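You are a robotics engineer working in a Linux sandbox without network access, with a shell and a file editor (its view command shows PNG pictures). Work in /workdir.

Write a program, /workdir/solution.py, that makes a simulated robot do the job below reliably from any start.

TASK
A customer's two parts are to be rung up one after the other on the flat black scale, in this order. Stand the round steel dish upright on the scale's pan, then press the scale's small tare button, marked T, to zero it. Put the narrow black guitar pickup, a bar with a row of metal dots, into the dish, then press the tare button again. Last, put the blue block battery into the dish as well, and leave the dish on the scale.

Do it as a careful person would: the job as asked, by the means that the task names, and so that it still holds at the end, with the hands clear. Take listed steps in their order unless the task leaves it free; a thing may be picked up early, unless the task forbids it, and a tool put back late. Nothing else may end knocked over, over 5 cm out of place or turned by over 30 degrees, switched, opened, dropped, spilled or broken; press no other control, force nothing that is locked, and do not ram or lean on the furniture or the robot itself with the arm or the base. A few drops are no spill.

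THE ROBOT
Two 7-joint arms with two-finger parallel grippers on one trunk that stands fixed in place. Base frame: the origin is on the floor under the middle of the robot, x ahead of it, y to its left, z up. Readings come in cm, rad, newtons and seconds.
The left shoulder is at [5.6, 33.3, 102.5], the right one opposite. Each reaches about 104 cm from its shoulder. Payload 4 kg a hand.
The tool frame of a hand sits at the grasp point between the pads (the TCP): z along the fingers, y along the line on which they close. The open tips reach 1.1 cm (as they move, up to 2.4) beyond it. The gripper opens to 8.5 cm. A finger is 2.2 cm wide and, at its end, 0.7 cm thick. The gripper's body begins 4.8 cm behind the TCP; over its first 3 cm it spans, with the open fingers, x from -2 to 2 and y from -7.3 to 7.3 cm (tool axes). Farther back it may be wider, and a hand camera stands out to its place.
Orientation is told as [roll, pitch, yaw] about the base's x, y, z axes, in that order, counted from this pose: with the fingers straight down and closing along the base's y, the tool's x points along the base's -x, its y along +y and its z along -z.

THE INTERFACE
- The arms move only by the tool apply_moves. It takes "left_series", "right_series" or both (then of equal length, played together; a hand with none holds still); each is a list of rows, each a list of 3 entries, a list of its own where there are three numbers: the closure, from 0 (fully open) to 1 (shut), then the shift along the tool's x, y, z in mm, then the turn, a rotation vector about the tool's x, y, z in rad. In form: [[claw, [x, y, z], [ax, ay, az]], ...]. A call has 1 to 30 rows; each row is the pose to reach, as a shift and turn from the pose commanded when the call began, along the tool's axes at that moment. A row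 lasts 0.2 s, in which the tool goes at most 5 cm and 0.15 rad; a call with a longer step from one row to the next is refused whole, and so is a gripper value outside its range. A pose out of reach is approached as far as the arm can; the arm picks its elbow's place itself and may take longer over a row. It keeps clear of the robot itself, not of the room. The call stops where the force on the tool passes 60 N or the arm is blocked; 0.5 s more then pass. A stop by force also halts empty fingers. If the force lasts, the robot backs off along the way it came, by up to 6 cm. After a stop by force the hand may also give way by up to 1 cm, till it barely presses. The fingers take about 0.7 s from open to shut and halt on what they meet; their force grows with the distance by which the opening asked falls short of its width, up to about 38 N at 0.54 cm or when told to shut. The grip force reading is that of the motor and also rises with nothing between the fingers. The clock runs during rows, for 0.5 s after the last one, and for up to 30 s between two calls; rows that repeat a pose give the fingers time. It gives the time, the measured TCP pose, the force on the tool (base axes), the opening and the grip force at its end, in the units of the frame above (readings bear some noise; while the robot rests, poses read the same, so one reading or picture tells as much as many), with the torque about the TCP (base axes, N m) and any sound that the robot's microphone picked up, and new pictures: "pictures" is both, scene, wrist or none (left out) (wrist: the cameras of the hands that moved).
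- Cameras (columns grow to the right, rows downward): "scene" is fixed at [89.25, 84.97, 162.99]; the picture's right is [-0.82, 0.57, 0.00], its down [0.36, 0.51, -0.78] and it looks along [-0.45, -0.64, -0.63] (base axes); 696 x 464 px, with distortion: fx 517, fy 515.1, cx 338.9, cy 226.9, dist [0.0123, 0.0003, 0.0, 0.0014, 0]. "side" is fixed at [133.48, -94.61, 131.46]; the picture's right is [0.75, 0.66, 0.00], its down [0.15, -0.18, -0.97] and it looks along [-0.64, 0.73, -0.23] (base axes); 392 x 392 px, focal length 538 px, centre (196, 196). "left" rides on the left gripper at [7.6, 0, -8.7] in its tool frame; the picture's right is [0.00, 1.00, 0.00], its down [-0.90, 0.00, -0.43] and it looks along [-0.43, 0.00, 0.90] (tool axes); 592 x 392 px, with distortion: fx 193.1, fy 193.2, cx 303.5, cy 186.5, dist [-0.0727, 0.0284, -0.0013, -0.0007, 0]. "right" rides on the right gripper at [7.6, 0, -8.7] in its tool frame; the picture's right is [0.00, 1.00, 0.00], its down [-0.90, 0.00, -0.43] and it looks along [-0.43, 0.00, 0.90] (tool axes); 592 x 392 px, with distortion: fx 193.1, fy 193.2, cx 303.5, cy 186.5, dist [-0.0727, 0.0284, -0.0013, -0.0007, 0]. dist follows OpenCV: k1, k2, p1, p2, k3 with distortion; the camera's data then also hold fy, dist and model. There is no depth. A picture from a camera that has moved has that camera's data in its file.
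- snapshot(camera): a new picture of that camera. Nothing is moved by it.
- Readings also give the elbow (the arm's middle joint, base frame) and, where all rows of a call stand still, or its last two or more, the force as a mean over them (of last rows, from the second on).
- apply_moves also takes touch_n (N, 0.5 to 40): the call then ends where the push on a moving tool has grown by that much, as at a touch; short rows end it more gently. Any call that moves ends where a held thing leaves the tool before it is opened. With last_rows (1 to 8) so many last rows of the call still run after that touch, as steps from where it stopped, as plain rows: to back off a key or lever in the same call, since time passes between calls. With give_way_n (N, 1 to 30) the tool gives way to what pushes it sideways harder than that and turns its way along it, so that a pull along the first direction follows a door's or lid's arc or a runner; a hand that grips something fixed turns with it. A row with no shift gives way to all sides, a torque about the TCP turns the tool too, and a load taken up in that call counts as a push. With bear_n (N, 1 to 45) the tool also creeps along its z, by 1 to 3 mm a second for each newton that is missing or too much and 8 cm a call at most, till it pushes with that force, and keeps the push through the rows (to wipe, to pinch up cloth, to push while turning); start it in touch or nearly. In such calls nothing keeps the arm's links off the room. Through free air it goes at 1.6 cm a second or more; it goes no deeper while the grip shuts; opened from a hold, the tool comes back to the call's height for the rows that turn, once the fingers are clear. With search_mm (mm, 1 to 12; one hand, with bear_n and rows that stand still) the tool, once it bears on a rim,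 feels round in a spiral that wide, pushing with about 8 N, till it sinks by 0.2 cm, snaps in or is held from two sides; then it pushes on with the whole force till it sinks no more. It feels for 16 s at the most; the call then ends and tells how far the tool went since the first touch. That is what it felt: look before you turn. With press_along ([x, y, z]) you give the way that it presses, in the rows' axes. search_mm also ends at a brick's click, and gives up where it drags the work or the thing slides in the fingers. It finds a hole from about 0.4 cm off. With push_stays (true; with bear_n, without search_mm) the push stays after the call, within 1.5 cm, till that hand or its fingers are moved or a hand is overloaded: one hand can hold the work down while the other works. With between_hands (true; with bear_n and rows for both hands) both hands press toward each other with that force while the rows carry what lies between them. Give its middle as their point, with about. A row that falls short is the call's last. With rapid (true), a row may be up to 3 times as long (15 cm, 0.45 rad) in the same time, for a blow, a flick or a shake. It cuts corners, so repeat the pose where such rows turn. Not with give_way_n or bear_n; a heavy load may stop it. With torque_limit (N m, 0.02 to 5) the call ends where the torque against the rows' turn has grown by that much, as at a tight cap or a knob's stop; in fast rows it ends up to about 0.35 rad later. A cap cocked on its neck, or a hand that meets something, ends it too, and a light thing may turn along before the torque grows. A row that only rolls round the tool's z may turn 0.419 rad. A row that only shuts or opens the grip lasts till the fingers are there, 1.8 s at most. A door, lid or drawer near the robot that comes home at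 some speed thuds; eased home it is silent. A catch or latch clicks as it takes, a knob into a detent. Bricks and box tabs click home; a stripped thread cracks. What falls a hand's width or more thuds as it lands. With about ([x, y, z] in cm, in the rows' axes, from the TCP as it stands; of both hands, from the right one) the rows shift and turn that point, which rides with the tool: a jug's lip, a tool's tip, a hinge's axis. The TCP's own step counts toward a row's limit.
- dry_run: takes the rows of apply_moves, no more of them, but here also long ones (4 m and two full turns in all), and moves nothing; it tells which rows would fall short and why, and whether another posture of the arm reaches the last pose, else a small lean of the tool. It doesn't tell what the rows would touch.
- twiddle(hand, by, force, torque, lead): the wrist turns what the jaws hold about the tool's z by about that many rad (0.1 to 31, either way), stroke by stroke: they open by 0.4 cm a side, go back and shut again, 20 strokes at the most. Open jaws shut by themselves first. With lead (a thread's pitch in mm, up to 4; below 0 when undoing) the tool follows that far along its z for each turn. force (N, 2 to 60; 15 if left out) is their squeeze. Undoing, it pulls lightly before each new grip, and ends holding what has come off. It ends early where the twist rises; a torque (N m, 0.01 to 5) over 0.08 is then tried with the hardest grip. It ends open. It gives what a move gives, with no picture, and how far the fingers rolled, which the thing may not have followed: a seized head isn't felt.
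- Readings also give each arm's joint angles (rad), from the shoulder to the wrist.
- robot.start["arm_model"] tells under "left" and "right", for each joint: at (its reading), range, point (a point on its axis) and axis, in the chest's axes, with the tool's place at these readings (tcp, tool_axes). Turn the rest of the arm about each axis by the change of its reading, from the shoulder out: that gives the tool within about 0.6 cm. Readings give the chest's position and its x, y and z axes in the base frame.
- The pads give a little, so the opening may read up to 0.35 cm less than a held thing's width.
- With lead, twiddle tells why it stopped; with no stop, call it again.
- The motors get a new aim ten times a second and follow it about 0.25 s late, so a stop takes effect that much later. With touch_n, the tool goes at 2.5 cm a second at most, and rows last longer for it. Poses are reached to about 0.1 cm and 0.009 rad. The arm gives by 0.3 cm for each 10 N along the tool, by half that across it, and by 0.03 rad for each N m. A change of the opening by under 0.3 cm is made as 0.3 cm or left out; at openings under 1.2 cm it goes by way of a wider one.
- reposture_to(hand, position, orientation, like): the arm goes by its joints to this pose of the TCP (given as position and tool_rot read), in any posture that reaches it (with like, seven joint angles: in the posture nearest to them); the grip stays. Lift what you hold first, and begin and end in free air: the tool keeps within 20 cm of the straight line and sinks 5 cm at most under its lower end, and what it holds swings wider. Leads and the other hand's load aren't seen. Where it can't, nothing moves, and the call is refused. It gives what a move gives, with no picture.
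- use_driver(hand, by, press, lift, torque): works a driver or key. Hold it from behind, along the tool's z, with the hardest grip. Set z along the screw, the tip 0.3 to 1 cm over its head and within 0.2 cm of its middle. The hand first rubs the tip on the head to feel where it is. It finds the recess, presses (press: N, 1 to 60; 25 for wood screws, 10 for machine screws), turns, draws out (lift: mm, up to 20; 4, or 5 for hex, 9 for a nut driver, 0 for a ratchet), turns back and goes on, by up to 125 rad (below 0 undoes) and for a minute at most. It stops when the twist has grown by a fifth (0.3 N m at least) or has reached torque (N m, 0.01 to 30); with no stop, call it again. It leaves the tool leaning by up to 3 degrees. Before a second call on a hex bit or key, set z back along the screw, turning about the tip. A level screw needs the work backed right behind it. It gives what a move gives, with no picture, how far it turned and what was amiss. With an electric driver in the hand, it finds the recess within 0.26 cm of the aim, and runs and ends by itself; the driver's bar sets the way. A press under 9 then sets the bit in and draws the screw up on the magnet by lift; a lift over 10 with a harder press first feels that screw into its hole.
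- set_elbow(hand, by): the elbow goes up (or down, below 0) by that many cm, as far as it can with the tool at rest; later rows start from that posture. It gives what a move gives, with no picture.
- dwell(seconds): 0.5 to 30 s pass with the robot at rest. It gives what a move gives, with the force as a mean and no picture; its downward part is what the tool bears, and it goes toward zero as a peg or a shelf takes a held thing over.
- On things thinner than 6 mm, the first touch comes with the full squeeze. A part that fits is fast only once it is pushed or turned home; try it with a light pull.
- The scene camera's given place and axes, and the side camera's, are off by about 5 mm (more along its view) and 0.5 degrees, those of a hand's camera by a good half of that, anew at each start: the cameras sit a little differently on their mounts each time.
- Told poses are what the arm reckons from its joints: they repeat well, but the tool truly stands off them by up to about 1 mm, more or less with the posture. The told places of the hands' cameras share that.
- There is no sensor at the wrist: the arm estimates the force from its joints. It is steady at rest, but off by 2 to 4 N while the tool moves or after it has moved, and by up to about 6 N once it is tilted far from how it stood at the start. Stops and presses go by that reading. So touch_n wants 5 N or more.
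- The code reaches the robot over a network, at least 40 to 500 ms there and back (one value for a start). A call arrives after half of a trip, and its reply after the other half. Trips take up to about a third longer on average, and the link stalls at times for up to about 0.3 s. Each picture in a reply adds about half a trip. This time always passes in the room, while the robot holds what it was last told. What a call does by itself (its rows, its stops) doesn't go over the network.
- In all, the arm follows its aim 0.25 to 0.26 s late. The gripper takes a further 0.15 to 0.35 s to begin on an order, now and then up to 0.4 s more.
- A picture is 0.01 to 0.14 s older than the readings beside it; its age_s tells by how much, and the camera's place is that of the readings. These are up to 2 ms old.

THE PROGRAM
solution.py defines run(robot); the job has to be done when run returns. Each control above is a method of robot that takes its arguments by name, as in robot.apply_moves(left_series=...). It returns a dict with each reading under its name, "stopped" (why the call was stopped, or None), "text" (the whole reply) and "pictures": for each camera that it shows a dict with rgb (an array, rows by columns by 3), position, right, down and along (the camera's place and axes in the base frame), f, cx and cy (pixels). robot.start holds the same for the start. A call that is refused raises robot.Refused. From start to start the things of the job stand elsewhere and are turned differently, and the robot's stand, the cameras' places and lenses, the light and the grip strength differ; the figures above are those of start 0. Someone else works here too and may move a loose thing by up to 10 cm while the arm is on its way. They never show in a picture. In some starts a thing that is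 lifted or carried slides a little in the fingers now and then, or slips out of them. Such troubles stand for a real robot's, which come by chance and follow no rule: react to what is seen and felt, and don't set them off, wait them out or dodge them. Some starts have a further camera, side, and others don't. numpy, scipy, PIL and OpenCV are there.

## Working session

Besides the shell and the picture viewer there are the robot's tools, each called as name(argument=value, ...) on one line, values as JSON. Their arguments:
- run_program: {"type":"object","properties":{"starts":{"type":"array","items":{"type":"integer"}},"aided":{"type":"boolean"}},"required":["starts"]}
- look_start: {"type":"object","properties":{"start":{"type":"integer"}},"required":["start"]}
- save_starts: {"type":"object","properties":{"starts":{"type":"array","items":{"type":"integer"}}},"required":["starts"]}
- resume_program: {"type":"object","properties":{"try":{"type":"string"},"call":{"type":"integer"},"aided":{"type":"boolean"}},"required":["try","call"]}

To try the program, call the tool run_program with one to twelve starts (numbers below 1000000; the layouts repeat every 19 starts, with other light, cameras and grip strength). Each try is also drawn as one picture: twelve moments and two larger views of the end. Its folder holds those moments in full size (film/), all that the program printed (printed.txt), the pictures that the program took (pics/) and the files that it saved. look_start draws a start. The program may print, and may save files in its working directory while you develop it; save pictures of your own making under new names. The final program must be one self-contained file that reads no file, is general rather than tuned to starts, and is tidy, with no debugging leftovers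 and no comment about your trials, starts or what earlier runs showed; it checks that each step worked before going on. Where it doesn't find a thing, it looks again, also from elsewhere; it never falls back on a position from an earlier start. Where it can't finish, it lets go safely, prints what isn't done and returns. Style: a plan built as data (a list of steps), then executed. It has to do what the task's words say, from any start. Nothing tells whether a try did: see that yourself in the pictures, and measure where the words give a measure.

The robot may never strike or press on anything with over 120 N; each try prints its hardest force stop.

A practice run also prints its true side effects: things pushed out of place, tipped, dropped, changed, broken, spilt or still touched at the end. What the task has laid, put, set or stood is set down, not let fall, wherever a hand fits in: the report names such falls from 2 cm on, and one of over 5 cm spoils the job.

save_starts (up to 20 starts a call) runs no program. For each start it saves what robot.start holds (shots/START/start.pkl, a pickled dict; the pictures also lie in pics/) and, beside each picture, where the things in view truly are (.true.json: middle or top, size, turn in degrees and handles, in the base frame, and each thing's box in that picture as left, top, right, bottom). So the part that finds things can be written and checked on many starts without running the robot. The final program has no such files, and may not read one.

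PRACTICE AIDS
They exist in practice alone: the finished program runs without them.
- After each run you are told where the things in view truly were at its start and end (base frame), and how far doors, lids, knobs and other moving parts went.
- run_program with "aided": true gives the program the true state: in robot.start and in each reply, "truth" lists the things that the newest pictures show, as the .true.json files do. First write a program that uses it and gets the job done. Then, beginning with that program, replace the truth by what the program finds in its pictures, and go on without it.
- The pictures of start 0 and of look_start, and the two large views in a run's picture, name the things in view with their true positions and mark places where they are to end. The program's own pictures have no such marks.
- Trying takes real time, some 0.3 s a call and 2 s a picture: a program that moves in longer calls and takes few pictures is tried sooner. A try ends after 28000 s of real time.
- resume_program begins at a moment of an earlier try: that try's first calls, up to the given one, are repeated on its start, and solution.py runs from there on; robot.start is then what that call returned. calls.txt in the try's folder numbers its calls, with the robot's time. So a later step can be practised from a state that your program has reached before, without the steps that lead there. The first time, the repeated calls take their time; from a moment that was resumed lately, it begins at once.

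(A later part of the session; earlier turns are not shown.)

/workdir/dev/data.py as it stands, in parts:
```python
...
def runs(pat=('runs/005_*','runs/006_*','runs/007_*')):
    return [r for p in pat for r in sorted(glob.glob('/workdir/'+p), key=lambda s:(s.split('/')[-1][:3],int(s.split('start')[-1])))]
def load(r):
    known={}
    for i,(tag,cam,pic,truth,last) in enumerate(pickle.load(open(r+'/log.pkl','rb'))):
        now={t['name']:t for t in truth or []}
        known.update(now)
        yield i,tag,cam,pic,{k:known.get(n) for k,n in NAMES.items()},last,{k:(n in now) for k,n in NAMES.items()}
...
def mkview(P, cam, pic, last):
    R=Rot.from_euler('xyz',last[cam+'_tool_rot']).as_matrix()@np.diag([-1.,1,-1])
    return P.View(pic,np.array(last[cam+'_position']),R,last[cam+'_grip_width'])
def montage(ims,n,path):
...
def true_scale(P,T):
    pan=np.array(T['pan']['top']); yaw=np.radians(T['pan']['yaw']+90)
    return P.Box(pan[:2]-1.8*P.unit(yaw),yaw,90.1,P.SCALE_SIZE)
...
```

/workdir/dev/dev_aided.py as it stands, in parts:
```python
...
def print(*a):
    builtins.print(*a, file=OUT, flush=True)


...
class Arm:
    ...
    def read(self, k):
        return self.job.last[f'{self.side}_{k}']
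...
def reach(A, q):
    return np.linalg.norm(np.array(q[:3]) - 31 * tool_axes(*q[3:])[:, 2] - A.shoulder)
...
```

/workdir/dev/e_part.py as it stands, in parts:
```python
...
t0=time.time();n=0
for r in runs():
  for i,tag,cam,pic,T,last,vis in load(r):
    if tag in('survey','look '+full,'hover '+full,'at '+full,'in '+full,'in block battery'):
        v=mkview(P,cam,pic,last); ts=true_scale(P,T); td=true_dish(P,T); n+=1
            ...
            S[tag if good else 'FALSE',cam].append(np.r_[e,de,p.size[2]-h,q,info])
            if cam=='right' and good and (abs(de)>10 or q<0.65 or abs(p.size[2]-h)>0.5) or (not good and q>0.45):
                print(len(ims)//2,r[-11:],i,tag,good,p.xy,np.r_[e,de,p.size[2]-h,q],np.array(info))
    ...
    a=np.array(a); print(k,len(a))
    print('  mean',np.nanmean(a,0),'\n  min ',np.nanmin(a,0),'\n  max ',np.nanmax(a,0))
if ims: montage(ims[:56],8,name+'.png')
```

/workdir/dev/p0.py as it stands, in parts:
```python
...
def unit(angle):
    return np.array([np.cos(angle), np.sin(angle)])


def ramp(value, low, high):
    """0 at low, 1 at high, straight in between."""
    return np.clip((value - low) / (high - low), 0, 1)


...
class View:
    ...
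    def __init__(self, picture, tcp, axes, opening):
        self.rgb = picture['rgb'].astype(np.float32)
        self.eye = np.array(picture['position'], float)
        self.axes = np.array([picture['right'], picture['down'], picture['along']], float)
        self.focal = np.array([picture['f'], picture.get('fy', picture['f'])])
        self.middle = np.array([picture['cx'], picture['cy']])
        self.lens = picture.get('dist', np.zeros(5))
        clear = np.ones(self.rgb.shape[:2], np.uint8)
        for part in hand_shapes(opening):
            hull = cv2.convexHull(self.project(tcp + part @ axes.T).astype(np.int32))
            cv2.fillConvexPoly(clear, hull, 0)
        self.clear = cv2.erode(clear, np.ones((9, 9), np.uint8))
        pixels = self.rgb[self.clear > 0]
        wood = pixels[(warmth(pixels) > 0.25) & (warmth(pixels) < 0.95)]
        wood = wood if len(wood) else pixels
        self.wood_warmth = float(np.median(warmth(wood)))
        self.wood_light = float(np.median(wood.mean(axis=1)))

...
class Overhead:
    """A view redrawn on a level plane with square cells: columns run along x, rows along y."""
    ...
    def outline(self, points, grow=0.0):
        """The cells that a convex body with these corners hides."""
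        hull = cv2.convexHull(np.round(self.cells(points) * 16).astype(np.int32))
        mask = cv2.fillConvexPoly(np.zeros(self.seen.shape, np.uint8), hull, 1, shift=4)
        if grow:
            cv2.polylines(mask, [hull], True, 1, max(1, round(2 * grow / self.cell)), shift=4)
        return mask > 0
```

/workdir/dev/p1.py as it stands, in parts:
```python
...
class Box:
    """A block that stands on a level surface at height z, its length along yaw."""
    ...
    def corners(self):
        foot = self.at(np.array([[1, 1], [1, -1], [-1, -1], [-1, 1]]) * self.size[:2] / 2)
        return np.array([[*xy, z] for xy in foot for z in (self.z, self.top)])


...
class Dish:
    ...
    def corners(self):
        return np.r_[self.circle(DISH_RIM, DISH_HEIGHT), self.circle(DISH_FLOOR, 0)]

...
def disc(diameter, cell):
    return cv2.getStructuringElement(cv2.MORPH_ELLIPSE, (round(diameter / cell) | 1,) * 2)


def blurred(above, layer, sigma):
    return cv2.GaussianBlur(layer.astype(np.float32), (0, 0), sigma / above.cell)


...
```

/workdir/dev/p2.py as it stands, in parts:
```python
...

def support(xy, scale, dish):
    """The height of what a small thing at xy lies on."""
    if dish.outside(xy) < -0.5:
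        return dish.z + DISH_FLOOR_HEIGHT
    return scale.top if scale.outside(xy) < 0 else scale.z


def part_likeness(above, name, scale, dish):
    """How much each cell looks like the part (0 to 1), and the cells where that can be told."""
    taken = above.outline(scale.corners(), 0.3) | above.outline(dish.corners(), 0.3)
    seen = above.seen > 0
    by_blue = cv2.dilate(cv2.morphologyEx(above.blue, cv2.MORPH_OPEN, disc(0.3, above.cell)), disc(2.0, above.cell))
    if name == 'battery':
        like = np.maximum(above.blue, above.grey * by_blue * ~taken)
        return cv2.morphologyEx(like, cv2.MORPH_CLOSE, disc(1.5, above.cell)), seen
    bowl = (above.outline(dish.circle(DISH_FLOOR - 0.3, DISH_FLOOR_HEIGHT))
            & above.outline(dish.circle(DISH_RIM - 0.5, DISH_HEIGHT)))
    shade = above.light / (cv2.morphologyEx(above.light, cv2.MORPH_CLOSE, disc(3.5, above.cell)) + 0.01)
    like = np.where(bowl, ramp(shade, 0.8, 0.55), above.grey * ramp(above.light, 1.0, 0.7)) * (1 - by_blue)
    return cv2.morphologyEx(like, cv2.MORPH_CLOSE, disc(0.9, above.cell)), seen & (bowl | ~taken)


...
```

```bash
cd /workdir && python - <<'E'
s=open('dev/p2.py').read()
s=s.replace('''def support(''','''def find_bench(views, z):
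    """The corners of the wooden top that the views show; it is taken to go on a little beyond their far end."""
    wood = 0
    for view in views:
        above = Overhead(view, (70, 0), np.array([35, 80]), z, 0.5)
        wood |= np.uint8(above.seen * (np.abs(blurred(above, above.cool, 0.7)) < 0.28) * (above.light > 0.6))
    wood = cv2.morphologyEx(wood, cv2.MORPH_OPEN, disc(5, above.cell))
    _, labels, stats, _ = cv2.connectedComponentsWithStats(wood)
    wide = (stats[:, cv2.CC_STAT_AREA] * above.cell ** 2 > 300)[labels] & (wood > 0)
    if not wide.any():
        return None
    hull = cv2.convexHull(np.float32(np.r_[above.xy[wide], above.xy[wide] + [10, 0]]))[:, 0]
    return np.c_[hull, np.full(len(hull), z)]


def support(''')
s=s.replace("above.grey * ramp(above.light, 1.0, 0.7))","ramp(above.cool, 0.05, 0.25) * ramp(above.light, 0.95, 0.7))")
s=s.replace("seen = above.seen > 0\n","seen = (above.seen > 0) & (above.outline(BENCH[0]) | taken)\n")
s+="\nBENCH=[None]\n"
open('dev/p2.py','w').write(s)
s=open('dev/e_part.py').read()
s=s.replace("for r in runs():\n","for r in runs():\n  P.BENCH[0]=P.find_bench([mkview(P,cam,pic,last) for i,tag,cam,pic,T,last,vis in load(r) if tag=='survey'],90.1)\n")
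s=s.replace("(not good and q>0.45)","(not good and q>0.35)").replace("abs(de)>10","abs(de)>15").replace("q<0.65","q<0.6")
s=s.replace("print('  mean',np.nanmean(a,0),'\\n  min ',np.nanmin(a,0),'\\n  max ',np.nanmax(a,0))","print('  min ',np.nanmin(a,0),'\\n  max ',np.nanmax(a,0))")
open('dev/e_part.py','w').write(s)
E
cat > dev/t7.py <<'E'
import sys; sys.path.insert(0,'dev')
from data import *; import p2 as P, cv2
ims=[]
for r in runs():
    vs=[mkview(P,cam,pic,last) for i,tag,cam,pic,T,last,vis in load(r) if tag=='survey']
    b=P.find_bench(vs,90.1)
    os=[P.Overhead(v,(70,0),np.array([35,80]),90.1,0.37) for v in vs]
    a=np.where(os[0].xy[...,1:]>0,os[0].rgb,os[1].rgb).astype(np.uint8).copy()
    cs,_=cv2.findContours(os[0].outline(b).astype(np.uint8),0,1); cv2.drawContours(a,cs,-1,(0,255,0),1)
    ims.append(np.swapaxes(a,0,1)[::-1,::-1])
montage(ims,4,'a.png')
E
python dev/t7.py; python dev/e_part.py pickup > /tmp/a.txt 2>&1 & python dev/e_part.py battery > /tmp/b.txt 2>&1; wait; cat /tmp/a.txt /tmp/b.txt | head -90
```

```text
0 /005_start0 0 survey False [ 48.88 -16.48] [-22.12  -1.68  12.34  -0.     0.7 ] [1.   0.86 0.35 0.31 0.73 0.74]
1 /005_start0 0 survey False [42.8  26.46] [-28.2   41.26 -60.15  -0.     0.62] [0.63 0.96 0.25 0.2  0.4  0.37]
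2 /005_start0 0 survey False [83.53 32.08] [ 12.53  46.88 -77.1   -0.     0.4 ] [1.   0.48 0.19 0.02 0.64 0.65]
3 /005_start0 0 survey False [83.51 32.13] [ 12.51  46.93 -75.09  -0.     0.39] [1.   0.48 0.2  0.03 0.64 0.65]
4 /005_start0 0 survey False [83.43 33.55] [ 12.43  48.35 -74.91  -0.     0.39] [1.   0.48 0.21 0.03 0.59 0.65]
5 /005_start0 16 at spare guitar pickup True [ 66.15 -21.33] [-0.45  0.17  6.14 -0.    0.27] [0.26 0.88 0.04 0.01 0.66 0.18]
6 /005_start0 17 look spare guitar pickup False [ 50.39 -17.92] [-16.21   3.58 -77.    -0.     0.68] [0.77 0.99 0.57 0.51 0.44 0.36]
7 /005_start0 22 look spare guitar pickup False [ 49.63 -15.07] [-16.57   2.53 -55.23  -0.     0.67] [0.78 0.99 0.63 0.6  0.37 0.35]
8 /005_start0 27 in spare guitar pickup False [49.6   0.07] [-18.9   -7.03  59.    -0.     0.59] [0.91 0.99 0.77 0.74 0.34 0.34]
9 /005_start0 48 in block battery False [50.24  0.09] [-17.96  -7.31  47.8   -0.     0.61] [0.96 1.   0.65 0.6  0.49 0.35]
10 /006_start1 4 survey False [ 48.88 -17.64] [-26.12  -0.14 -31.48  -0.     0.68] [0.75 0.77 0.09 0.06 0.71 0.76]
11 /006_start1 4 survey False [43.33 25.45] [-31.67  42.95  65.86  -0.     0.52] [0.46 0.95 0.06 0.03 0.43 0.41]
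12 /006_start1 5 survey False [ 44.58 -10.61] [-30.42   6.89 -71.09  -0.     0.48] [0.55 0.8  0.13 0.29 0.83 0.65]
13 /006_start1 18 look spare guitar pickup False [48.52  6.61] [-26.48  24.11 -62.62  -0.     0.5 ] [0.52 0.98 0.22 0.18 0.64 0.32]
14 /006_start1 19 hover spare guitar pickup False [47.58  1.35] [-27.42  18.85  11.75  -0.     0.79] [0.82 0.97 0.59 0.54 0.4  0.26]
15 /006_start1 23 in spare guitar pickup False [ 61.28 -43.07] [ -7.62 -45.47  51.95  -0.     0.56] [0.59 0.92 0.22 0.17 0.63 0.32]
16 /006_start1 23 in spare guitar pickup False [49.45 -3.64] [-19.45  -6.04  20.42  -0.     0.54] [0.98 1.   0.83 0.77 0.42 0.35]
17 /006_start1 33 in block battery False [49.81 -3.55] [-19.09  -5.95  20.42  -0.     0.55] [0.99 1.   0.78 0.72 0.47 0.36]
18 /006_start1 33 in block battery False [ 61.72 -40.25] [ -7.18 -42.65  44.62  -0.     0.39] [0.42 0.96 0.19 0.12 0.71 0.29]
19 /006_start2 4 survey False [42.96 25.72] [-17.64  45.32  48.71  -0.     0.62] [0.55 0.95 0.07 0.04 0.41 0.38]
20 /006_start2 4 survey False [ 43.52 -18.74] [-17.08   0.86 -46.13  -0.     0.44] [0.42 0.84 0.01 0.   0.69 0.75]
21 /006_start2 5 survey False [ 43.22 -20.27] [-17.38  -0.67  43.95  -0.     0.52] [0.45 0.97 0.04 0.01 0.49 0.45]
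22 /006_start2 20 look spare guitar pickup False [ 44.69 -17.15] [-15.91   2.45  72.42  -0.     0.61] [0.83 0.99 0.65 0.59 0.47 0.26]
23 /006_start2 21 hover spare guitar pickup False [43.85 -8.17] [-16.75  11.43  58.23  -0.     0.69] [0.93 0.97 0.62 0.37 0.33 0.15]
24 /006_start2 22 at spare guitar pickup False [46.16 -9.38] [-14.44  10.22  36.62  -0.     0.78] [0.96 1.   0.6  0.53 0.51 0.29]
25 /006_start2 25 in spare guitar pickup False [44.99 -7.63] [-18.81  -4.73  28.19  -0.     0.59] [0.96 1.   0.69 0.58 0.44 0.34]
26 /006_start2 35 in block battery False [44.91 -7.61] [-18.89  -4.71  28.19  -0.     0.59] [0.96 1.   0.71 0.58 0.42 0.33]
27 /006_start3 4 survey False [40.55 28.3 ] [-35.45  73.1  -51.85  -0.     0.5 ] [0.99 1.   0.83 0.81 0.62 0.52]
28 /006_start3 23 in spare guitar pickup False [54.42 -7.1 ] [-19.48  -4.3   49.62  -0.     0.59] [0.96 1.   0.73 0.69 0.45 0.39]
29 /006_start3 33 in block battery False [54.61 -7.14] [-19.29  -4.34  43.81  -0.     0.6 ] [0.97 1.   0.7  0.67 0.45 0.4 ]
30 /006_start4 4 survey False [ 48.88 -17.76] [-14.52  13.74 -17.    -0.     0.58] [0.92 0.62 0.1  0.12 0.75 0.8 ]
31 /006_start4 4 survey False [40.61 28.24] [-22.79  59.74 -71.19  -0.     0.53] [0.99 1.   0.83 0.79 0.47 0.4 ]
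32 /006_start4 18 look spare guitar pickup False [ 47.99 -25.55] [-15.41   5.95  79.77  -0.     0.71] [0.81 0.99 0.6  0.57 0.4  0.31]
33 /006_start4 19 hover spare guitar pickup False [43.04 -7.34] [-20.36  24.16  73.    -0.     0.73] [0.59 1.   0.02 0.   0.65 0.16]
34 /006_start4 23 in spare guitar pickup False [50.42 -3.73] [-18.28  -5.73  38.81  -0.     0.59] [0.97 1.   0.7  0.66 0.49 0.36]
35 /006_start4 33 in block battery False [49.4  -3.79] [-19.3   -5.79  63.    -0.     0.58] [0.95 1.   0.77 0.72 0.34 0.34]
36 /006_start5 4 survey False [42.28 27.56] [-16.72  59.86   0.62  -0.     0.68] [0.75 0.97 0.4  0.35 0.5  0.52]
37 /006_start5 18 look spare guitar pickup False [ 46.88 -25.  ] [-12.12   7.3  -32.62  -0.     0.45] [0.45 0.96 0.23 0.19 0.48 0.35]
38 /006_start5 19 hover spare guitar pickup False [ 48.54 -33.27] [-10.46  -0.97  69.    -0.     0.54] [0.58 0.97 0.39 0.34 0.62 0.53]
39 /006_start5 23 in spare guitar pickup False [50.09 -7.41] [-19.01  -4.71  36.52  -0.     0.59] [0.96 1.   0.72 0.68 0.51 0.37]
40 /006_start5 33 in block battery False [49.92 -7.51] [-19.18  -4.81  33.37  -0.     0.58] [0.96 1.   0.73 0.68 0.51 0.36]
41 /006_start6 4 survey False [ 48.64 -16.85] [-27.76  14.75  70.05  -0.     0.57] [0.89 0.61 0.13 0.17 0.75 0.8 ]
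42 /006_start6 4 survey False [39.14 28.32] [-37.26  59.92  -3.1   -0.     0.55] [0.99 1.   0.86 0.82 0.42 0.42]
43 /006_start6 4 survey False [83.23 27.09] [  6.83  58.69 -20.43  -0.     0.38] [1.   0.47 0.21 0.04 0.68 0.68]
44 /006_start6 4 survey False [83.2  28.47] [  6.8   60.07 -17.86  -0.     0.37] [1.   0.47 0.23 0.05 0.63 0.68]
45 /006_start6 25 in spare guitar pickup False [50.09 -3.81] [-18.61  -5.61  37.81  -0.     0.6 ] [0.96 1.   0.68 0.65 0.49 0.35]
46 /006_start6 35 in block battery False [50.   -3.67] [-18.7   -5.47  43.62  -0.     0.59] [0.94 1.   0.72 0.68 0.44 0.33]
47 /006_start7 4 survey False [42.98 26.31] [-28.72  65.91  79.    -0.     0.63] [0.6  0.95 0.15 0.12 0.42 0.4 ]
48 /006_start7 5 survey False [ 42.85 -19.92] [-28.85  19.68  70.05  -0.     0.41] [0.35 0.96 0.03 0.01 0.49 0.4 ]
49 /006_start7 19 hover spare guitar pickup False [ 46.13 -15.62] [-25.57  23.98  69.57  -0.     0.88] [0.96 1.   0.35 0.29 0.68 0.37]
50 /006_start7 23 in spare guitar pickup False [44.94 -7.76] [-19.06  -4.96  29.19  -0.     0.59] [0.94 0.99 0.7  0.61 0.5  0.37]
51 /006_start7 33 in block battery False [44.87 -7.55] [-19.13  -4.75  29.19  -0.     0.59] [0.96 1.   0.72 0.64 0.48 0.37]
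52 /006_start8 4 survey False [ 51.86 -18.79] [-4.94 -8.29 55.34 -0.    0.44] [0.54 0.81 0.3  0.23 0.75 0.77]
53 /006_start8 4 survey False [83.78 32.2 ] [26.98 42.7  44.86 -0.    0.38] [1.   0.46 0.17 0.03 0.61 0.61]
54 /006_start8 4 survey False [83.6  33.76] [26.8  44.26 39.53 -0.    0.35] [1.   0.43 0.2  0.03 0.56 0.61]
55 /006_start8 19 hover spare guitar pickup False [50.42 -6.46] [-6.38  4.04 44.46 -0.    0.64] [0.68 0.99 0.42 0.4  0.51 0.33]
56 /006_start8 20 at spare guitar pickup False [51.66 -6.35] [ -5.84  13.45 -80.19  -0.     0.47] [0.59 0.85 0.26 0.25 0.78 0.37]
MISSED /006_start8 20 at spare guitar pickup [ 57.5 -19.8  90.9]
57 /006_start8 22 hover spare guitar pickup False [ 51.35 -14.41] [-6.15  5.39 50.94 -0.    0.73] [0.76 0.99 0.43 0.38 0.56 0.34]
58 /006_start8 23 at spare guitar pickup False [ 52.01 -16.31] [-5.49  3.49 39.5  -0.    0.47] [0.47 0.97 0.14 0.09 0.78 0.28]
59 /006_start8 26 in spare guitar pickup False [51.06  0.02] [-17.74  -7.08  39.    -0.     0.61] [0.97 1.   0.61 0.57 0.47 0.32]
60 /006_start8 36 in block battery False [50.92  0.14] [-17.88  -6.96  45.77  -0.     0.6 ] [0.96 1.   0.68 0.63 0.4  0.31]
61 /006_start9 4 survey False [ 48.81 -17.84] [-8.49  7.66  4.   -0.    0.74] [0.7  0.92 0.13 0.09 0.68 0.72]
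62 /006_start9 4 survey False [43.13 25.28] [-14.17  50.78 -78.01  -0.     0.47] [0.42 0.94 0.06 0.04 0.4  0.35]
63 /006_start9 5 survey False [ 56.43 -25.16] [-0.87  0.34 -1.02 -0.    0.73] [1.   0.84 0.11 0.04 0.83 0.58]
64 /006_start9 18 look spare guitar pickup False [ 43.09 -21.53] [-14.21   3.97  14.    -0.     0.47] [0.55 0.97 0.33 0.3  0.48 0.38]
65 /006_start9 18 look spare guitar pickup False [ 46.04 -19.47] [-11.26   6.03  88.11  -0.     0.4 ] [0.38 0.95 0.08 0.03 0.53 0.37]
66 /006_start9 19 hover spare guitar pickup False [ 52.28 -23.48] [ -5.02   2.02 -27.05  -0.     0.62] [1.   0.93 0.42 0.35 0.55 0.36]
MISSED /006_start9 19 hover spare guitar pickup [ 57.3 -25.5  90.9]
67 /006_start9 23 in spare guitar pickup False [50.11 -3.87] [-18.49  -5.57  35.18  -0.     0.57] [0.98 1.   0.74 0.7  0.45 0.33]
68 /006_start9 33 in block battery False [49.95 -3.59] [-18.65  -5.29  43.    -0.     0.55] [0.94 1.   0.8  0.75 0.39 0.33]
69 007_start10 4 survey False [ 53.47 -17.65] [-26.33   9.85  37.3   -0.     0.51] [0.45 0.94 0.03 0.   0.72 0.72]
MISSED 007_start10 20 at spare guitar pickup [ 79.  -18.2  90.9]
70 007_start10 26 in spare guitar pickup False [53.72 -3.32] [-19.78  -5.32  64.    -0.     0.66] [0.94 0.99 0.71 0.7  0.39 0.33]
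71 007_start10 36 in block battery False [54.38 -3.37] [-19.12  -5.37  51.9   -0.     0.63] [0.92 0.99 0.69 0.67 0.39 0.34]
72 007_start11 4 survey False [42.84 25.01] [-21.56  56.21  72.66  -0.     0.41] [0.37 0.94 0.05 0.03 0.57 0.5 ]
73 007_start11 18 look spare guitar pickup False [ 50.65 -25.61] [-13.75   5.59  46.37  -0.     0.44] [0.47 0.98 0.35 0.33 0.49 0.41]
74 007_start11 23 in spare guitar pickup False [54.47 -3.35] [-19.33  -5.55  40.81  -0.     0.61] [0.96 1.   0.65 0.62 0.42 0.37]
75 007_start11 33 in block battery False [54.53 -3.4 ] [-19.27  -5.6   40.81  -0.     0.6 ] [0.97 1.   0.67 0.63 0.42 0.37]
76 007_start12 4 survey False [43.07 25.22] [-16.43  69.42   0.86  -0.     0.43] [0.38 0.95 0.06 0.03 0.45 0.4 ]
77 007_start12 19 hover spare guitar pickup False [ 51.26 -42.92] [ -8.24   1.28 -51.33  -0.     0.4 ] [0.41 0.98 0.4  0.36 0.54 0.4 ]
78 007_start12 23 in spare guitar pickup False [50.11 -7.05] [-18.49  -4.05  30.85  -0.     0.58] [0.96 1.   0.74 0.69 0.49 0.36]
79 007_start12 33 in block battery False [50.07 -6.96] [-18.53  -3.96  33.42  -0.     0.57] [0.94 1.   0.75 0.7  0.48 0.37]
80 007_start13 4 survey False [ 49.39 -16.08] [-26.41   6.12 -45.    -0.     0.66] [1.   0.82 0.33 0.32 0.73 0.75]
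81 007_start13 4 survey False [40.86 28.29] [-34.94  50.49  87.58  -0.     0.55] [0.99 1.   0.77 0.73 0.46 0.4 ]
82 007_start13 21 hover spare guitar pickup False [48.28 -9.41] [-27.52  12.79  31.94  -0.     0.73] [0.86 0.99 0.7  0.62 0.35 0.16]
83 007_start13 25 in spare guitar pickup False [49.59 -0.19] [-18.81  -7.09  60.    -0.     0.58] [0.96 1.   0.78 0.72 0.37 0.37]
84 007_start13 35 in block battery False [48.28 -0.58] [-20.12  -7.48 -88.38  -0.     0.65] [1.   0.99 0.74 0.7  0.4  0.29]
85 007_start14 4 survey False [ 48.81 -17.26] [-24.39  -2.76  66.38  -0.     0.8 ] [0.96 0.84 0.11 0.06 0.71 0.74]
86 007_start14 19 hover spare guitar pickup False [ 45.68 -16.97] [-27.52  -2.47 -21.91  -0.     0.47] [0.42 1.   0.15 0.13 0.51 0.12]
```

View /workdir/view/a.png

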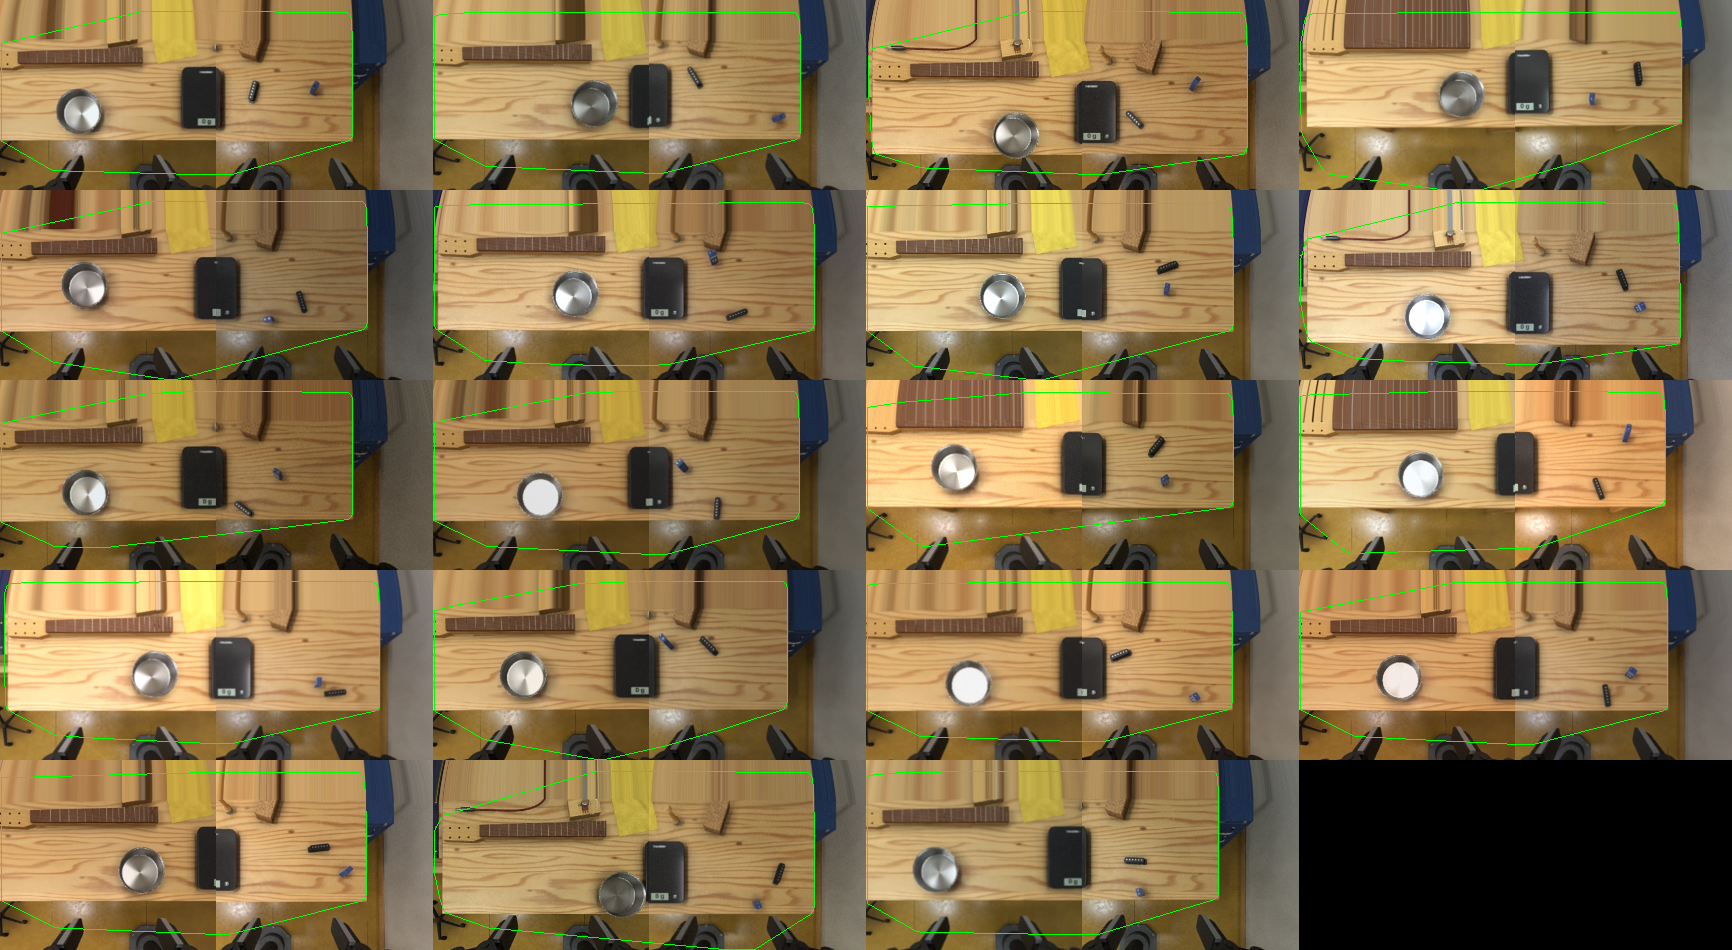

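```bash
cd /workdir && python - <<'E'
s=open('dev/p2.py').read()
a=s.index('def find_bench'); b=s.index('def support(')
s=s[:a]+'''def find_bench(views, z):
    """The wooden top as a flat box that runs from its front edge to beyond the arms' reach."""
    votes = 0
    for view in views:
        above = Overhead(view, (70, 0), np.array([35, 85]), z, 0.5)
        wood = (np.abs(above.cool) < 0.28) & (above.light > 0.6)
        votes = votes + (above.seen * (2.0 * wood - 1)).ravel()
    xy = above.xy.reshape(-1, 2)

    def edge(distance, votes):
        order = np.argsort(distance)
        total = np.cumsum(votes[order])
        return distance[order][total.argmax()], total.max()

    yaw = max(np.radians(np.arange(-20, 20.5, 1)), key=lambda yaw: edge(-xy @ unit(yaw), votes)[1])
    ahead, aside = xy @ unit(yaw), xy @ unit(yaw + np.pi / 2)
    front = -edge(-ahead, votes)[0]
    near = votes * (ahead > front) * (ahead < front + 20)
    left, right = edge(aside, near)[0], -edge(-aside, near)[0]
    middle = (front + BENCH_DEPTH / 2) * unit(yaw) + (left + right) / 2 * unit(yaw + np.pi / 2)
    return Box(middle, yaw, z, (BENCH_DEPTH, left - right, 0)).corners()


'''+s[b:]+'BENCH_DEPTH=42\n'
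open('dev/p2.py','w').write(s)
E
python dev/t7.py; python dev/e_part.py pickup > /tmp/a.txt 2>&1 & python dev/e_part.py battery > /tmp/b.txt 2>&1; wait; wc -l /tmp/a.txt /tmp/b.txt; grep -v "survey False" /tmp/a.txt | head -50; head -40 /tmp/b.txt
```

```text
  51 /tmp/a.txt
  27 /tmp/b.txt
  78 total
3 /005_start0 16 at spare guitar pickup True [ 66.15 -21.33] [-0.45  0.17  6.14 -0.    0.27] [0.26 0.88 0.04 0.01 0.66 0.18]
4 /006_start1 23 in spare guitar pickup False [ 61.28 -43.07] [ -7.62 -45.47  51.95  -0.     0.56] [0.59 0.92 0.22 0.17 0.63 0.32]
5 /006_start1 33 in block battery False [ 61.72 -40.25] [ -7.18 -42.65  44.62  -0.     0.39] [0.42 0.96 0.19 0.12 0.71 0.29]
6 /006_start3 23 in spare guitar pickup False [54.42 -7.1 ] [-19.48  -4.3   49.62  -0.     0.59] [0.96 1.   0.73 0.69 0.45 0.39]
7 /006_start3 33 in block battery False [54.61 -7.14] [-19.29  -4.34  43.81  -0.     0.6 ] [0.97 1.   0.7  0.67 0.45 0.4 ]
8 /006_start5 18 look spare guitar pickup False [ 66.92 -62.48] [  7.92 -30.18  69.65  -0.     0.37] [0.36 0.84 0.04 0.02 0.95 0.74]
9 /006_start5 23 in spare guitar pickup False [50.09 -7.41] [-19.01  -4.71  36.52  -0.     0.59] [0.96 1.   0.72 0.68 0.51 0.37]
10 /006_start5 33 in block battery False [49.92 -7.51] [-19.18  -4.81  33.37  -0.     0.58] [0.96 1.   0.73 0.68 0.51 0.36]
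MISSED /006_start8 20 at spare guitar pickup [ 57.5 -19.8  90.9]
MISSED 007_start10 20 at spare guitar pickup [ 79.  -18.2  90.9]
16 007_start18 18 look spare guitar pickup False [ 73.48 -51.87] [  6.48 -31.67 -88.    -0.     0.39] [0.38 0.88 0.05 0.03 0.93 0.75]
17 007_start18 19 hover spare guitar pickup True [ 61.44 -20.21] [-0.26  0.09 -0.52 -0.    0.53] [0.49 0.93 0.05 0.03 0.93 0.51]
18 007_start18 20 look spare guitar pickup False [ 73.4  -51.82] [ 11.7  -31.52  89.    -0.     0.44] [0.38 0.93 0.02 0.02 0.93 0.73]
19 007_start18 25 in spare guitar pickup False [51.83  1.77] [-16.67  -5.43  63.19  -0.     0.73] [0.66 0.97 0.13 0.1  0.94 0.37]
20 007_start18 35 in block battery False [51.84  1.79] [-16.66  -5.41  62.14  -0.     0.72] [0.65 0.98 0.13 0.09 0.94 0.37]
0.09100513427685468
('FALSE', 'left') 52
  min  [-25.1   11.72 -89.23  -0.     0.     0.     0.     0.     0.     0.53   0.27] 
  max  [38.79 83.88 86.38 -0.    0.82  1.    0.96  0.23  1.    1.2   1.08]
('FALSE', 'right') 70
  min  [-21.07 -45.47 -88.    -0.     0.01   0.01   0.12   0.02   0.     0.45   0.24] 
  max  [26.68 73.38 89.   -0.    0.73  1.    1.    0.73  1.    1.8   1.04]
('at spare guitar pickup', 'right') 24
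  min  [-0.45 -0.79 -1.29 -0.    0.27  0.26  0.79  0.    0.    0.57  0.18] 
  max  [ 0.69  0.62  6.14 -0.    0.85  1.    1.    0.23  0.09  0.98  0.62]
('hover spare guitar pickup', 'right') 27
  min  [-0.26 -0.52 -1.   -0.    0.53  0.49  0.84  0.01  0.    0.74  0.35] 
  max  [ 0.66  0.59  1.43 -0.    0.92  1.    0.99  0.13  0.05  1.03  0.61]
('in block battery', 'right') 19
  min  [-0.54 -0.39 -1.14 -0.    0.73  0.95  0.74  0.    1.    1.28  0.77] 
  max  [ 0.65  0.55  2.52 -0.    0.9   1.    0.92  0.02  1.    1.85  0.96]
('in spare guitar pickup', 'right') 19
  min  [-0.54 -0.43 -1.14 -0.    0.79  0.94  0.8   0.    1.    1.28  0.78] 
  max  [ 0.79  0.57  1.81 -0.    0.91  1.    0.95  0.04  1.    1.84  0.96]
('look spare guitar pickup', 'right') 27
  min  [-0.64 -0.19 -0.95 -0.    0.79  0.8   0.8   0.    0.    0.8   0.4 ] 
  max  [ 0.47  0.45  1.38 -0.    0.91  1.    0.98  0.08  0.02  1.02  0.56]
('survey', 'left') 6
  min  [-0.45 -1.2  -5.   -0.    0.29  0.27  0.63  0.01  0.    0.74  0.27] 
  max  [ 0.89  0.92 13.62 -0.    0.75  1.    0.92  0.08  0.01  0.97  0.51]
('survey', 'right') 19
  min  [-0.63 -0.45 -2.   -0.    0.7   0.76  0.71  0.01  0.    0.85  0.39] 
  max  [ 1.07  0.85  2.63 -0.    0.88  1.    0.95  0.06  0.03  1.1   0.72]
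0 /005_start0 48 in block battery True [70.45  3.3 ] [-0.45  0.5  -1.66  0.9   0.89] [1.   0.9  0.01 1.   1.36 0.94]
MISSED 007_start18 5 survey [ 55.5 -22.5  92.5]
MISSED 007_start18 30 look block battery [ 55.6 -22.5  92.5]
MISSED 007_start18 31 hover block battery [ 55.6 -22.5  92.5]
MISSED 007_start18 32 at block battery [ 55.6 -22.5  92.5]
0.07658475240071615
('FALSE', 'right') 4
  min  [ 19.48 -29.28 -56.11  -3.     0.02   0.03   0.87   0.02   0.06   0.74   0.37] 
  max  [ 22.6  -16.09 -13.9   -2.2    0.35   0.34   0.93   0.12   0.24   0.91   0.53]
('at block battery', 'right') 20
  min  [-0.38 -0.37 -2.53 -0.2   0.79  0.69  0.8   0.    0.    0.66  0.38] 
  max  [0.33 0.48 2.92 0.1  0.95 1.   0.98 0.04 0.04 0.95 0.67]
('hover block battery', 'right') 20
  min  [-0.81 -0.38 -3.22 -0.2   0.83  0.94  0.84  0.    0.    0.8   0.45] 
  max  [0.45 0.49 2.92 0.1  0.95 1.   0.99 0.04 0.04 1.   0.81]
('in block battery', 'right') 19
  min  [ -0.45  -0.16 -14.    -0.2    0.62   1.     0.62   0.     1.     1.05   0.65] 
  max  [ 0.77  0.65 -1.66  0.9   0.89  1.    0.9   0.01  1.    1.43  0.94]
('look block battery', 'right') 20
  min  [-0.44 -0.2  -4.69 -0.2   0.83  1.    0.84  0.    0.    0.77  0.59] 
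  max  [0.73 0.57 4.   0.1  0.92 1.   0.98 0.04 0.04 0.97 0.85]
('survey', 'left') 3
  min  [  0.01  -1.19 -13.87  -2.2    0.21   0.19   0.94   0.02   0.02   0.85   0.53] 
  max  [ 1.    0.04 -1.17 -0.2   0.92  1.    0.96  0.03  0.03  0.89  0.63]
('survey', 'right') 18
  min  [ -0.36  -0.47 -11.39  -0.2    0.72   1.     0.75   0.01   0.01   0.82   0.57] 
  max  [ 1.03  0.53 10.69 -0.2   0.91  1.    0.96  0.05  0.05  1.02  0.94]
```

View /workdir/view/a.png

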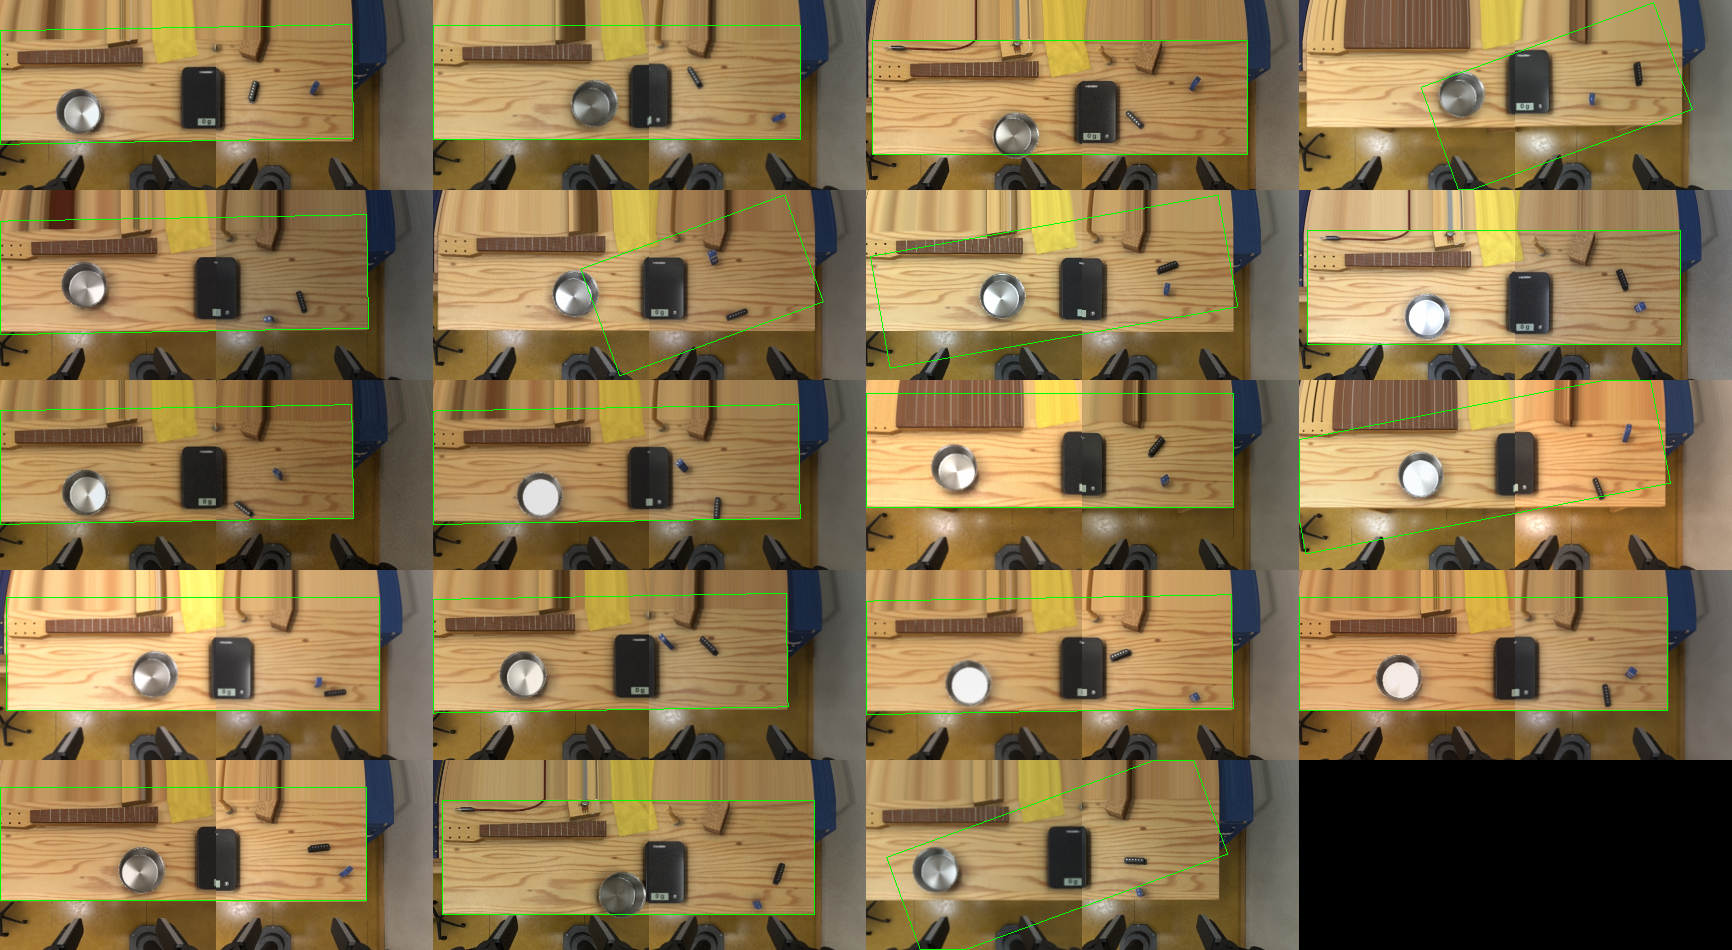

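```bash
cd /workdir && sed -i 's/pixels = self.rgb\[self.clear > 0\]/pixels = self.rgb[:int(self.middle[1])].reshape(-1, 3)/' dev/p0.py && cat > dev/t8.py <<'E'
import sys; sys.path.insert(0,'dev')
from data import *; import p2 as P, cv2
np.set_printoptions(precision=2,suppress=True,linewidth=200)
for r in runs():
    out=r[-7:]
    for i,tag,cam,pic,T,last,vis in load(r):
        if tag=='survey':
            v=mkview(P,cam,pic,last); fx=true_scale(P,T).xy[0]-14
            o=P.Overhead(v,(fx-7,30 if cam=='left' else -30),np.array([3,30]),90.1,0.5); s=o.seen>0
            w=P.Overhead(v,(fx+8,30 if cam=='left' else -30),np.array([6,18]),90.1,0.5)
            out+=f" {cam[0]} floor {np.percentile(o.cool[s],[50,80])}{np.percentile(o.light[s],[50,80])} wood {np.percentile(w.cool,[10,50])}{np.percentile(w.light,[25,50])}"
    print(out)
E
python dev/t8.py
```

```text
_start0 l floor [-0.3  -0.09][0.46 0.65] wood [-0.05  0.06][0.94 1.05] r floor [-0.28  0.05][0.53 0.81] wood [-0.12 -0.01][0.92 0.98]
_start1 l floor [-0.31 -0.11][0.47 0.64] wood [-0.01  0.09][0.75 1.  ] r floor [-0.27  0.06][0.54 0.72] wood [-0.09  0.01][0.94 1.02]
_start2 l floor [-0.3   0.07][0.53 0.67] wood [-0.01  0.09][0.81 0.99] r floor [-0.15  0.3 ][0.6  0.76] wood [-0.1   0.01][0.92 1.03]
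_start3 l floor [-0.31  0.18][0.63 1.01] wood [-0.01  0.09][0.76 1.01] r floor [-0.28  0.26][0.63 1.07] wood [-0.1   0.01][0.92 1.03]
_start4 l floor [-0.3  -0.11][0.52 0.72] wood [-0.06  0.04][0.98 1.08] r floor [-0.27  0.05][0.54 0.82] wood [-0.1   0.01][0.86 0.97]
_start5 l floor [-0.29 -0.13][0.54 0.69] wood [-0.01  0.08][0.89 1.06] r floor [-0.26  0.03][0.57 0.79] wood [-0.09  0.02][0.9  1.01]
_start6 l floor [-0.3  -0.11][0.48 0.65] wood [-0.03  0.07][0.87 1.  ] r floor [-0.27  0.07][0.54 0.77] wood [-0.11  0.01][0.93 1.  ]
_start7 l floor [-0.3   0.06][0.56 0.67] wood [-0.01  0.11][1.01 1.12] r floor [-0.15  0.22][0.59 0.73] wood [-0.08  0.03][0.92 1.01]
_start8 l floor [-0.29 -0.1 ][0.5  0.65] wood [-0.06  0.05][0.95 1.07] r floor [-0.27  0.01][0.53 0.7 ] wood [-0.13 -0.02][0.92 0.99]
_start9 l floor [-0.28 -0.08][0.48 0.64] wood [-0.04  0.08][1.   1.09] r floor [-0.26  0.06][0.5  0.72] wood [-0.11  0.01][0.89 0.97]
start10 l floor [-0.27  0.15][0.53 0.84] wood [-0.06  0.06][0.98 1.08] r floor [-0.27  0.23][0.53 0.89] wood [-0.12 -0.  ][0.89 0.96]
start11 l floor [-0.32  0.19][0.61 1.02] wood [-0.03  0.08][0.96 1.1 ] r floor [-0.37  0.21][0.63 1.1 ] wood [-0.17 -0.06][0.92 1.01]
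start12 l floor [-0.36 -0.15][0.49 0.62] wood [-0.02  0.14][0.8  0.99] r floor [-0.26  0.01][0.53 0.7 ] wood [-0.07  0.03][0.86 0.98]
start13 l floor [-0.33 -0.11][0.5  0.73] wood [-0.07  0.05][0.9  1.04] r floor [-0.31  0.05][0.56 0.87] wood [-0.12 -0.01][0.91 0.97]
start14 l floor [-0.31 -0.13][0.5  0.66] wood [-0.05  0.07][1.   1.09] r floor [-0.29  0.02][0.51 0.73] wood [-0.12  0.  ][0.87 0.97]
start15 l floor [-0.32 -0.11][0.47 0.66] wood [-0.06  0.06][0.98 1.08] r floor [-0.28  0.04][0.5 0.7] wood [-0.1   0.01][0.85 0.94]
start16 l floor [-0.32 -0.11][0.53 0.76] wood [-0.03  0.09][0.86 1.03] r floor [-0.28  0.05][0.57 0.85] wood [-0.11  0.01][0.94 1.02]
start17 l floor [-0.3   0.01][0.55 0.68] wood [-0.05  0.05][0.89 1.03] r floor [-0.12  0.4 ][0.61 0.76] wood [-0.08  0.02][0.9  1.03]
start18 l floor [-0.29 -0.12][0.51 0.73] wood [-0.05  0.05][0.96 1.07] r floor [-0.27  0.04][0.56 0.81] wood [-0.11 -0.  ][0.89 0.97]
```

```bash
cd /workdir && python - <<'E'
s=open('dev/p2.py').read()
s=s.replace("(np.abs(above.cool) < 0.28) & (above.light > 0.6)","(np.abs(above.cool) < 0.2) & (above.light > 0.7)")
s=s.replace("""    yaw = max(np.radians(np.arange(-20, 20.5, 1)), key=lambda yaw: edge(-xy @ unit(yaw), votes)[1])
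    ahead, aside = xy @ unit(yaw), xy @ unit(yaw + np.pi / 2)
    front = -edge(-ahead, votes)[0]
""","""    def step(yaw):
        profile = np.bincount(np.int32(2 * xy @ unit(yaw)), votes)
        rise = np.correlate(profile, np.repeat([-1, 1], 6), 'valid')
        return rise.max(), yaw, (rise.argmax() + 6) / 2

    _, yaw, front = max(step(yaw) for yaw in np.radians(np.arange(-20, 20.5, 0.5)))
    ahead, aside = xy @ unit(yaw), xy @ unit(yaw + np.pi / 2)
""").replace("return distance[order][total.argmax()], total.max()","return distance[order][total.argmax()]").replace("edge(aside, near)[0], -edge(-aside, near)[0]","edge(aside, near), -edge(-aside, near)")
open('dev/p2.py','w').write(s)
E
python dev/t7.py; python dev/e_part.py pickup > /tmp/a.txt 2>&1 & python dev/e_part.py battery > /tmp/b.txt 2>&1; wait; wc -l /tmp/a.txt /tmp/b.txt; grep -E "False|MISS|True" /tmp/a.txt | head -30; grep -A2 FALSE /tmp/a.txt;  grep -E "False|MISS|True" /tmp/b.txt | head; grep -A2 FALSE /tmp/b.txt
```

```text
  36 /tmp/a.txt
  24 /tmp/b.txt
  60 total
0 /005_start0 16 at spare guitar pickup True [ 66.15 -21.77] [-0.45 -0.27 16.71 -0.    0.28] [0.27 0.88 0.03 0.01 0.62 0.2 ]
1 /006_start1 23 in spare guitar pickup False [ 61.28 -43.06] [ -7.62 -45.46  51.95  -0.     0.56] [0.59 0.92 0.22 0.17 0.6  0.3 ]
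2 /006_start1 33 in block battery False [ 61.72 -40.24] [ -7.18 -42.64  44.62  -0.     0.39] [0.41 0.97 0.18 0.12 0.67 0.27]
3 /006_start8 4 survey False [83.73 32.19] [26.93 42.69 45.42 -0.    0.36] [1.   0.43 0.15 0.02 0.57 0.57]
MISSED /006_start8 20 at spare guitar pickup [ 57.5 -19.8  90.9]
MISSED 007_start10 20 at spare guitar pickup [ 79.  -18.2  90.9]
4 007_start18 4 survey False [83.82 35.76] [16.82 55.96  7.24 -0.    0.35] [1.   0.42 0.16 0.02 0.53 0.58]
5 007_start18 19 hover spare guitar pickup True [ 61.37 -20.17] [-0.33  0.13 -3.1  -0.    0.53] [0.51 0.9  0.05 0.03 0.87 0.49]
('FALSE', 'left') 52
  min  [-19.21   0.57 -82.68  -0.     0.     0.     0.09   0.     0.     0.38   0.25] 
  max  [38.71 72.34 88.   -0.    0.36  1.    0.91  0.28  0.31  1.15  1.07]
('FALSE', 'right') 57
  min  [-19.06 -45.46 -82.05  -0.     0.     0.     0.14   0.     0.     0.56   0.24] 
  max  [29.06 73.8  86.71 -0.    0.56  1.    0.97  0.34  1.    1.75  0.91]
0 /005_start0 48 in block battery True [70.46  3.3 ] [-0.44  0.5  -1.66  0.9   0.88] [1.   0.9  0.01 1.   1.32 0.91]
1 007_start15 5 survey True [ 66.37 -42.19] [  0.57  -0.59 -22.69  -0.2    0.7 ] [1.   0.72 0.01 0.05 0.78 0.64]
('FALSE', 'right') 2
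  min  [ 19.97 -26.46 -26.33  -2.2    0.01   0.02   0.84   0.07   0.07   0.85   0.38] 
  max  [ 23.9  -16.53  54.89  -0.2    0.04   0.05   0.9    0.1    0.1    0.86   0.41]
```

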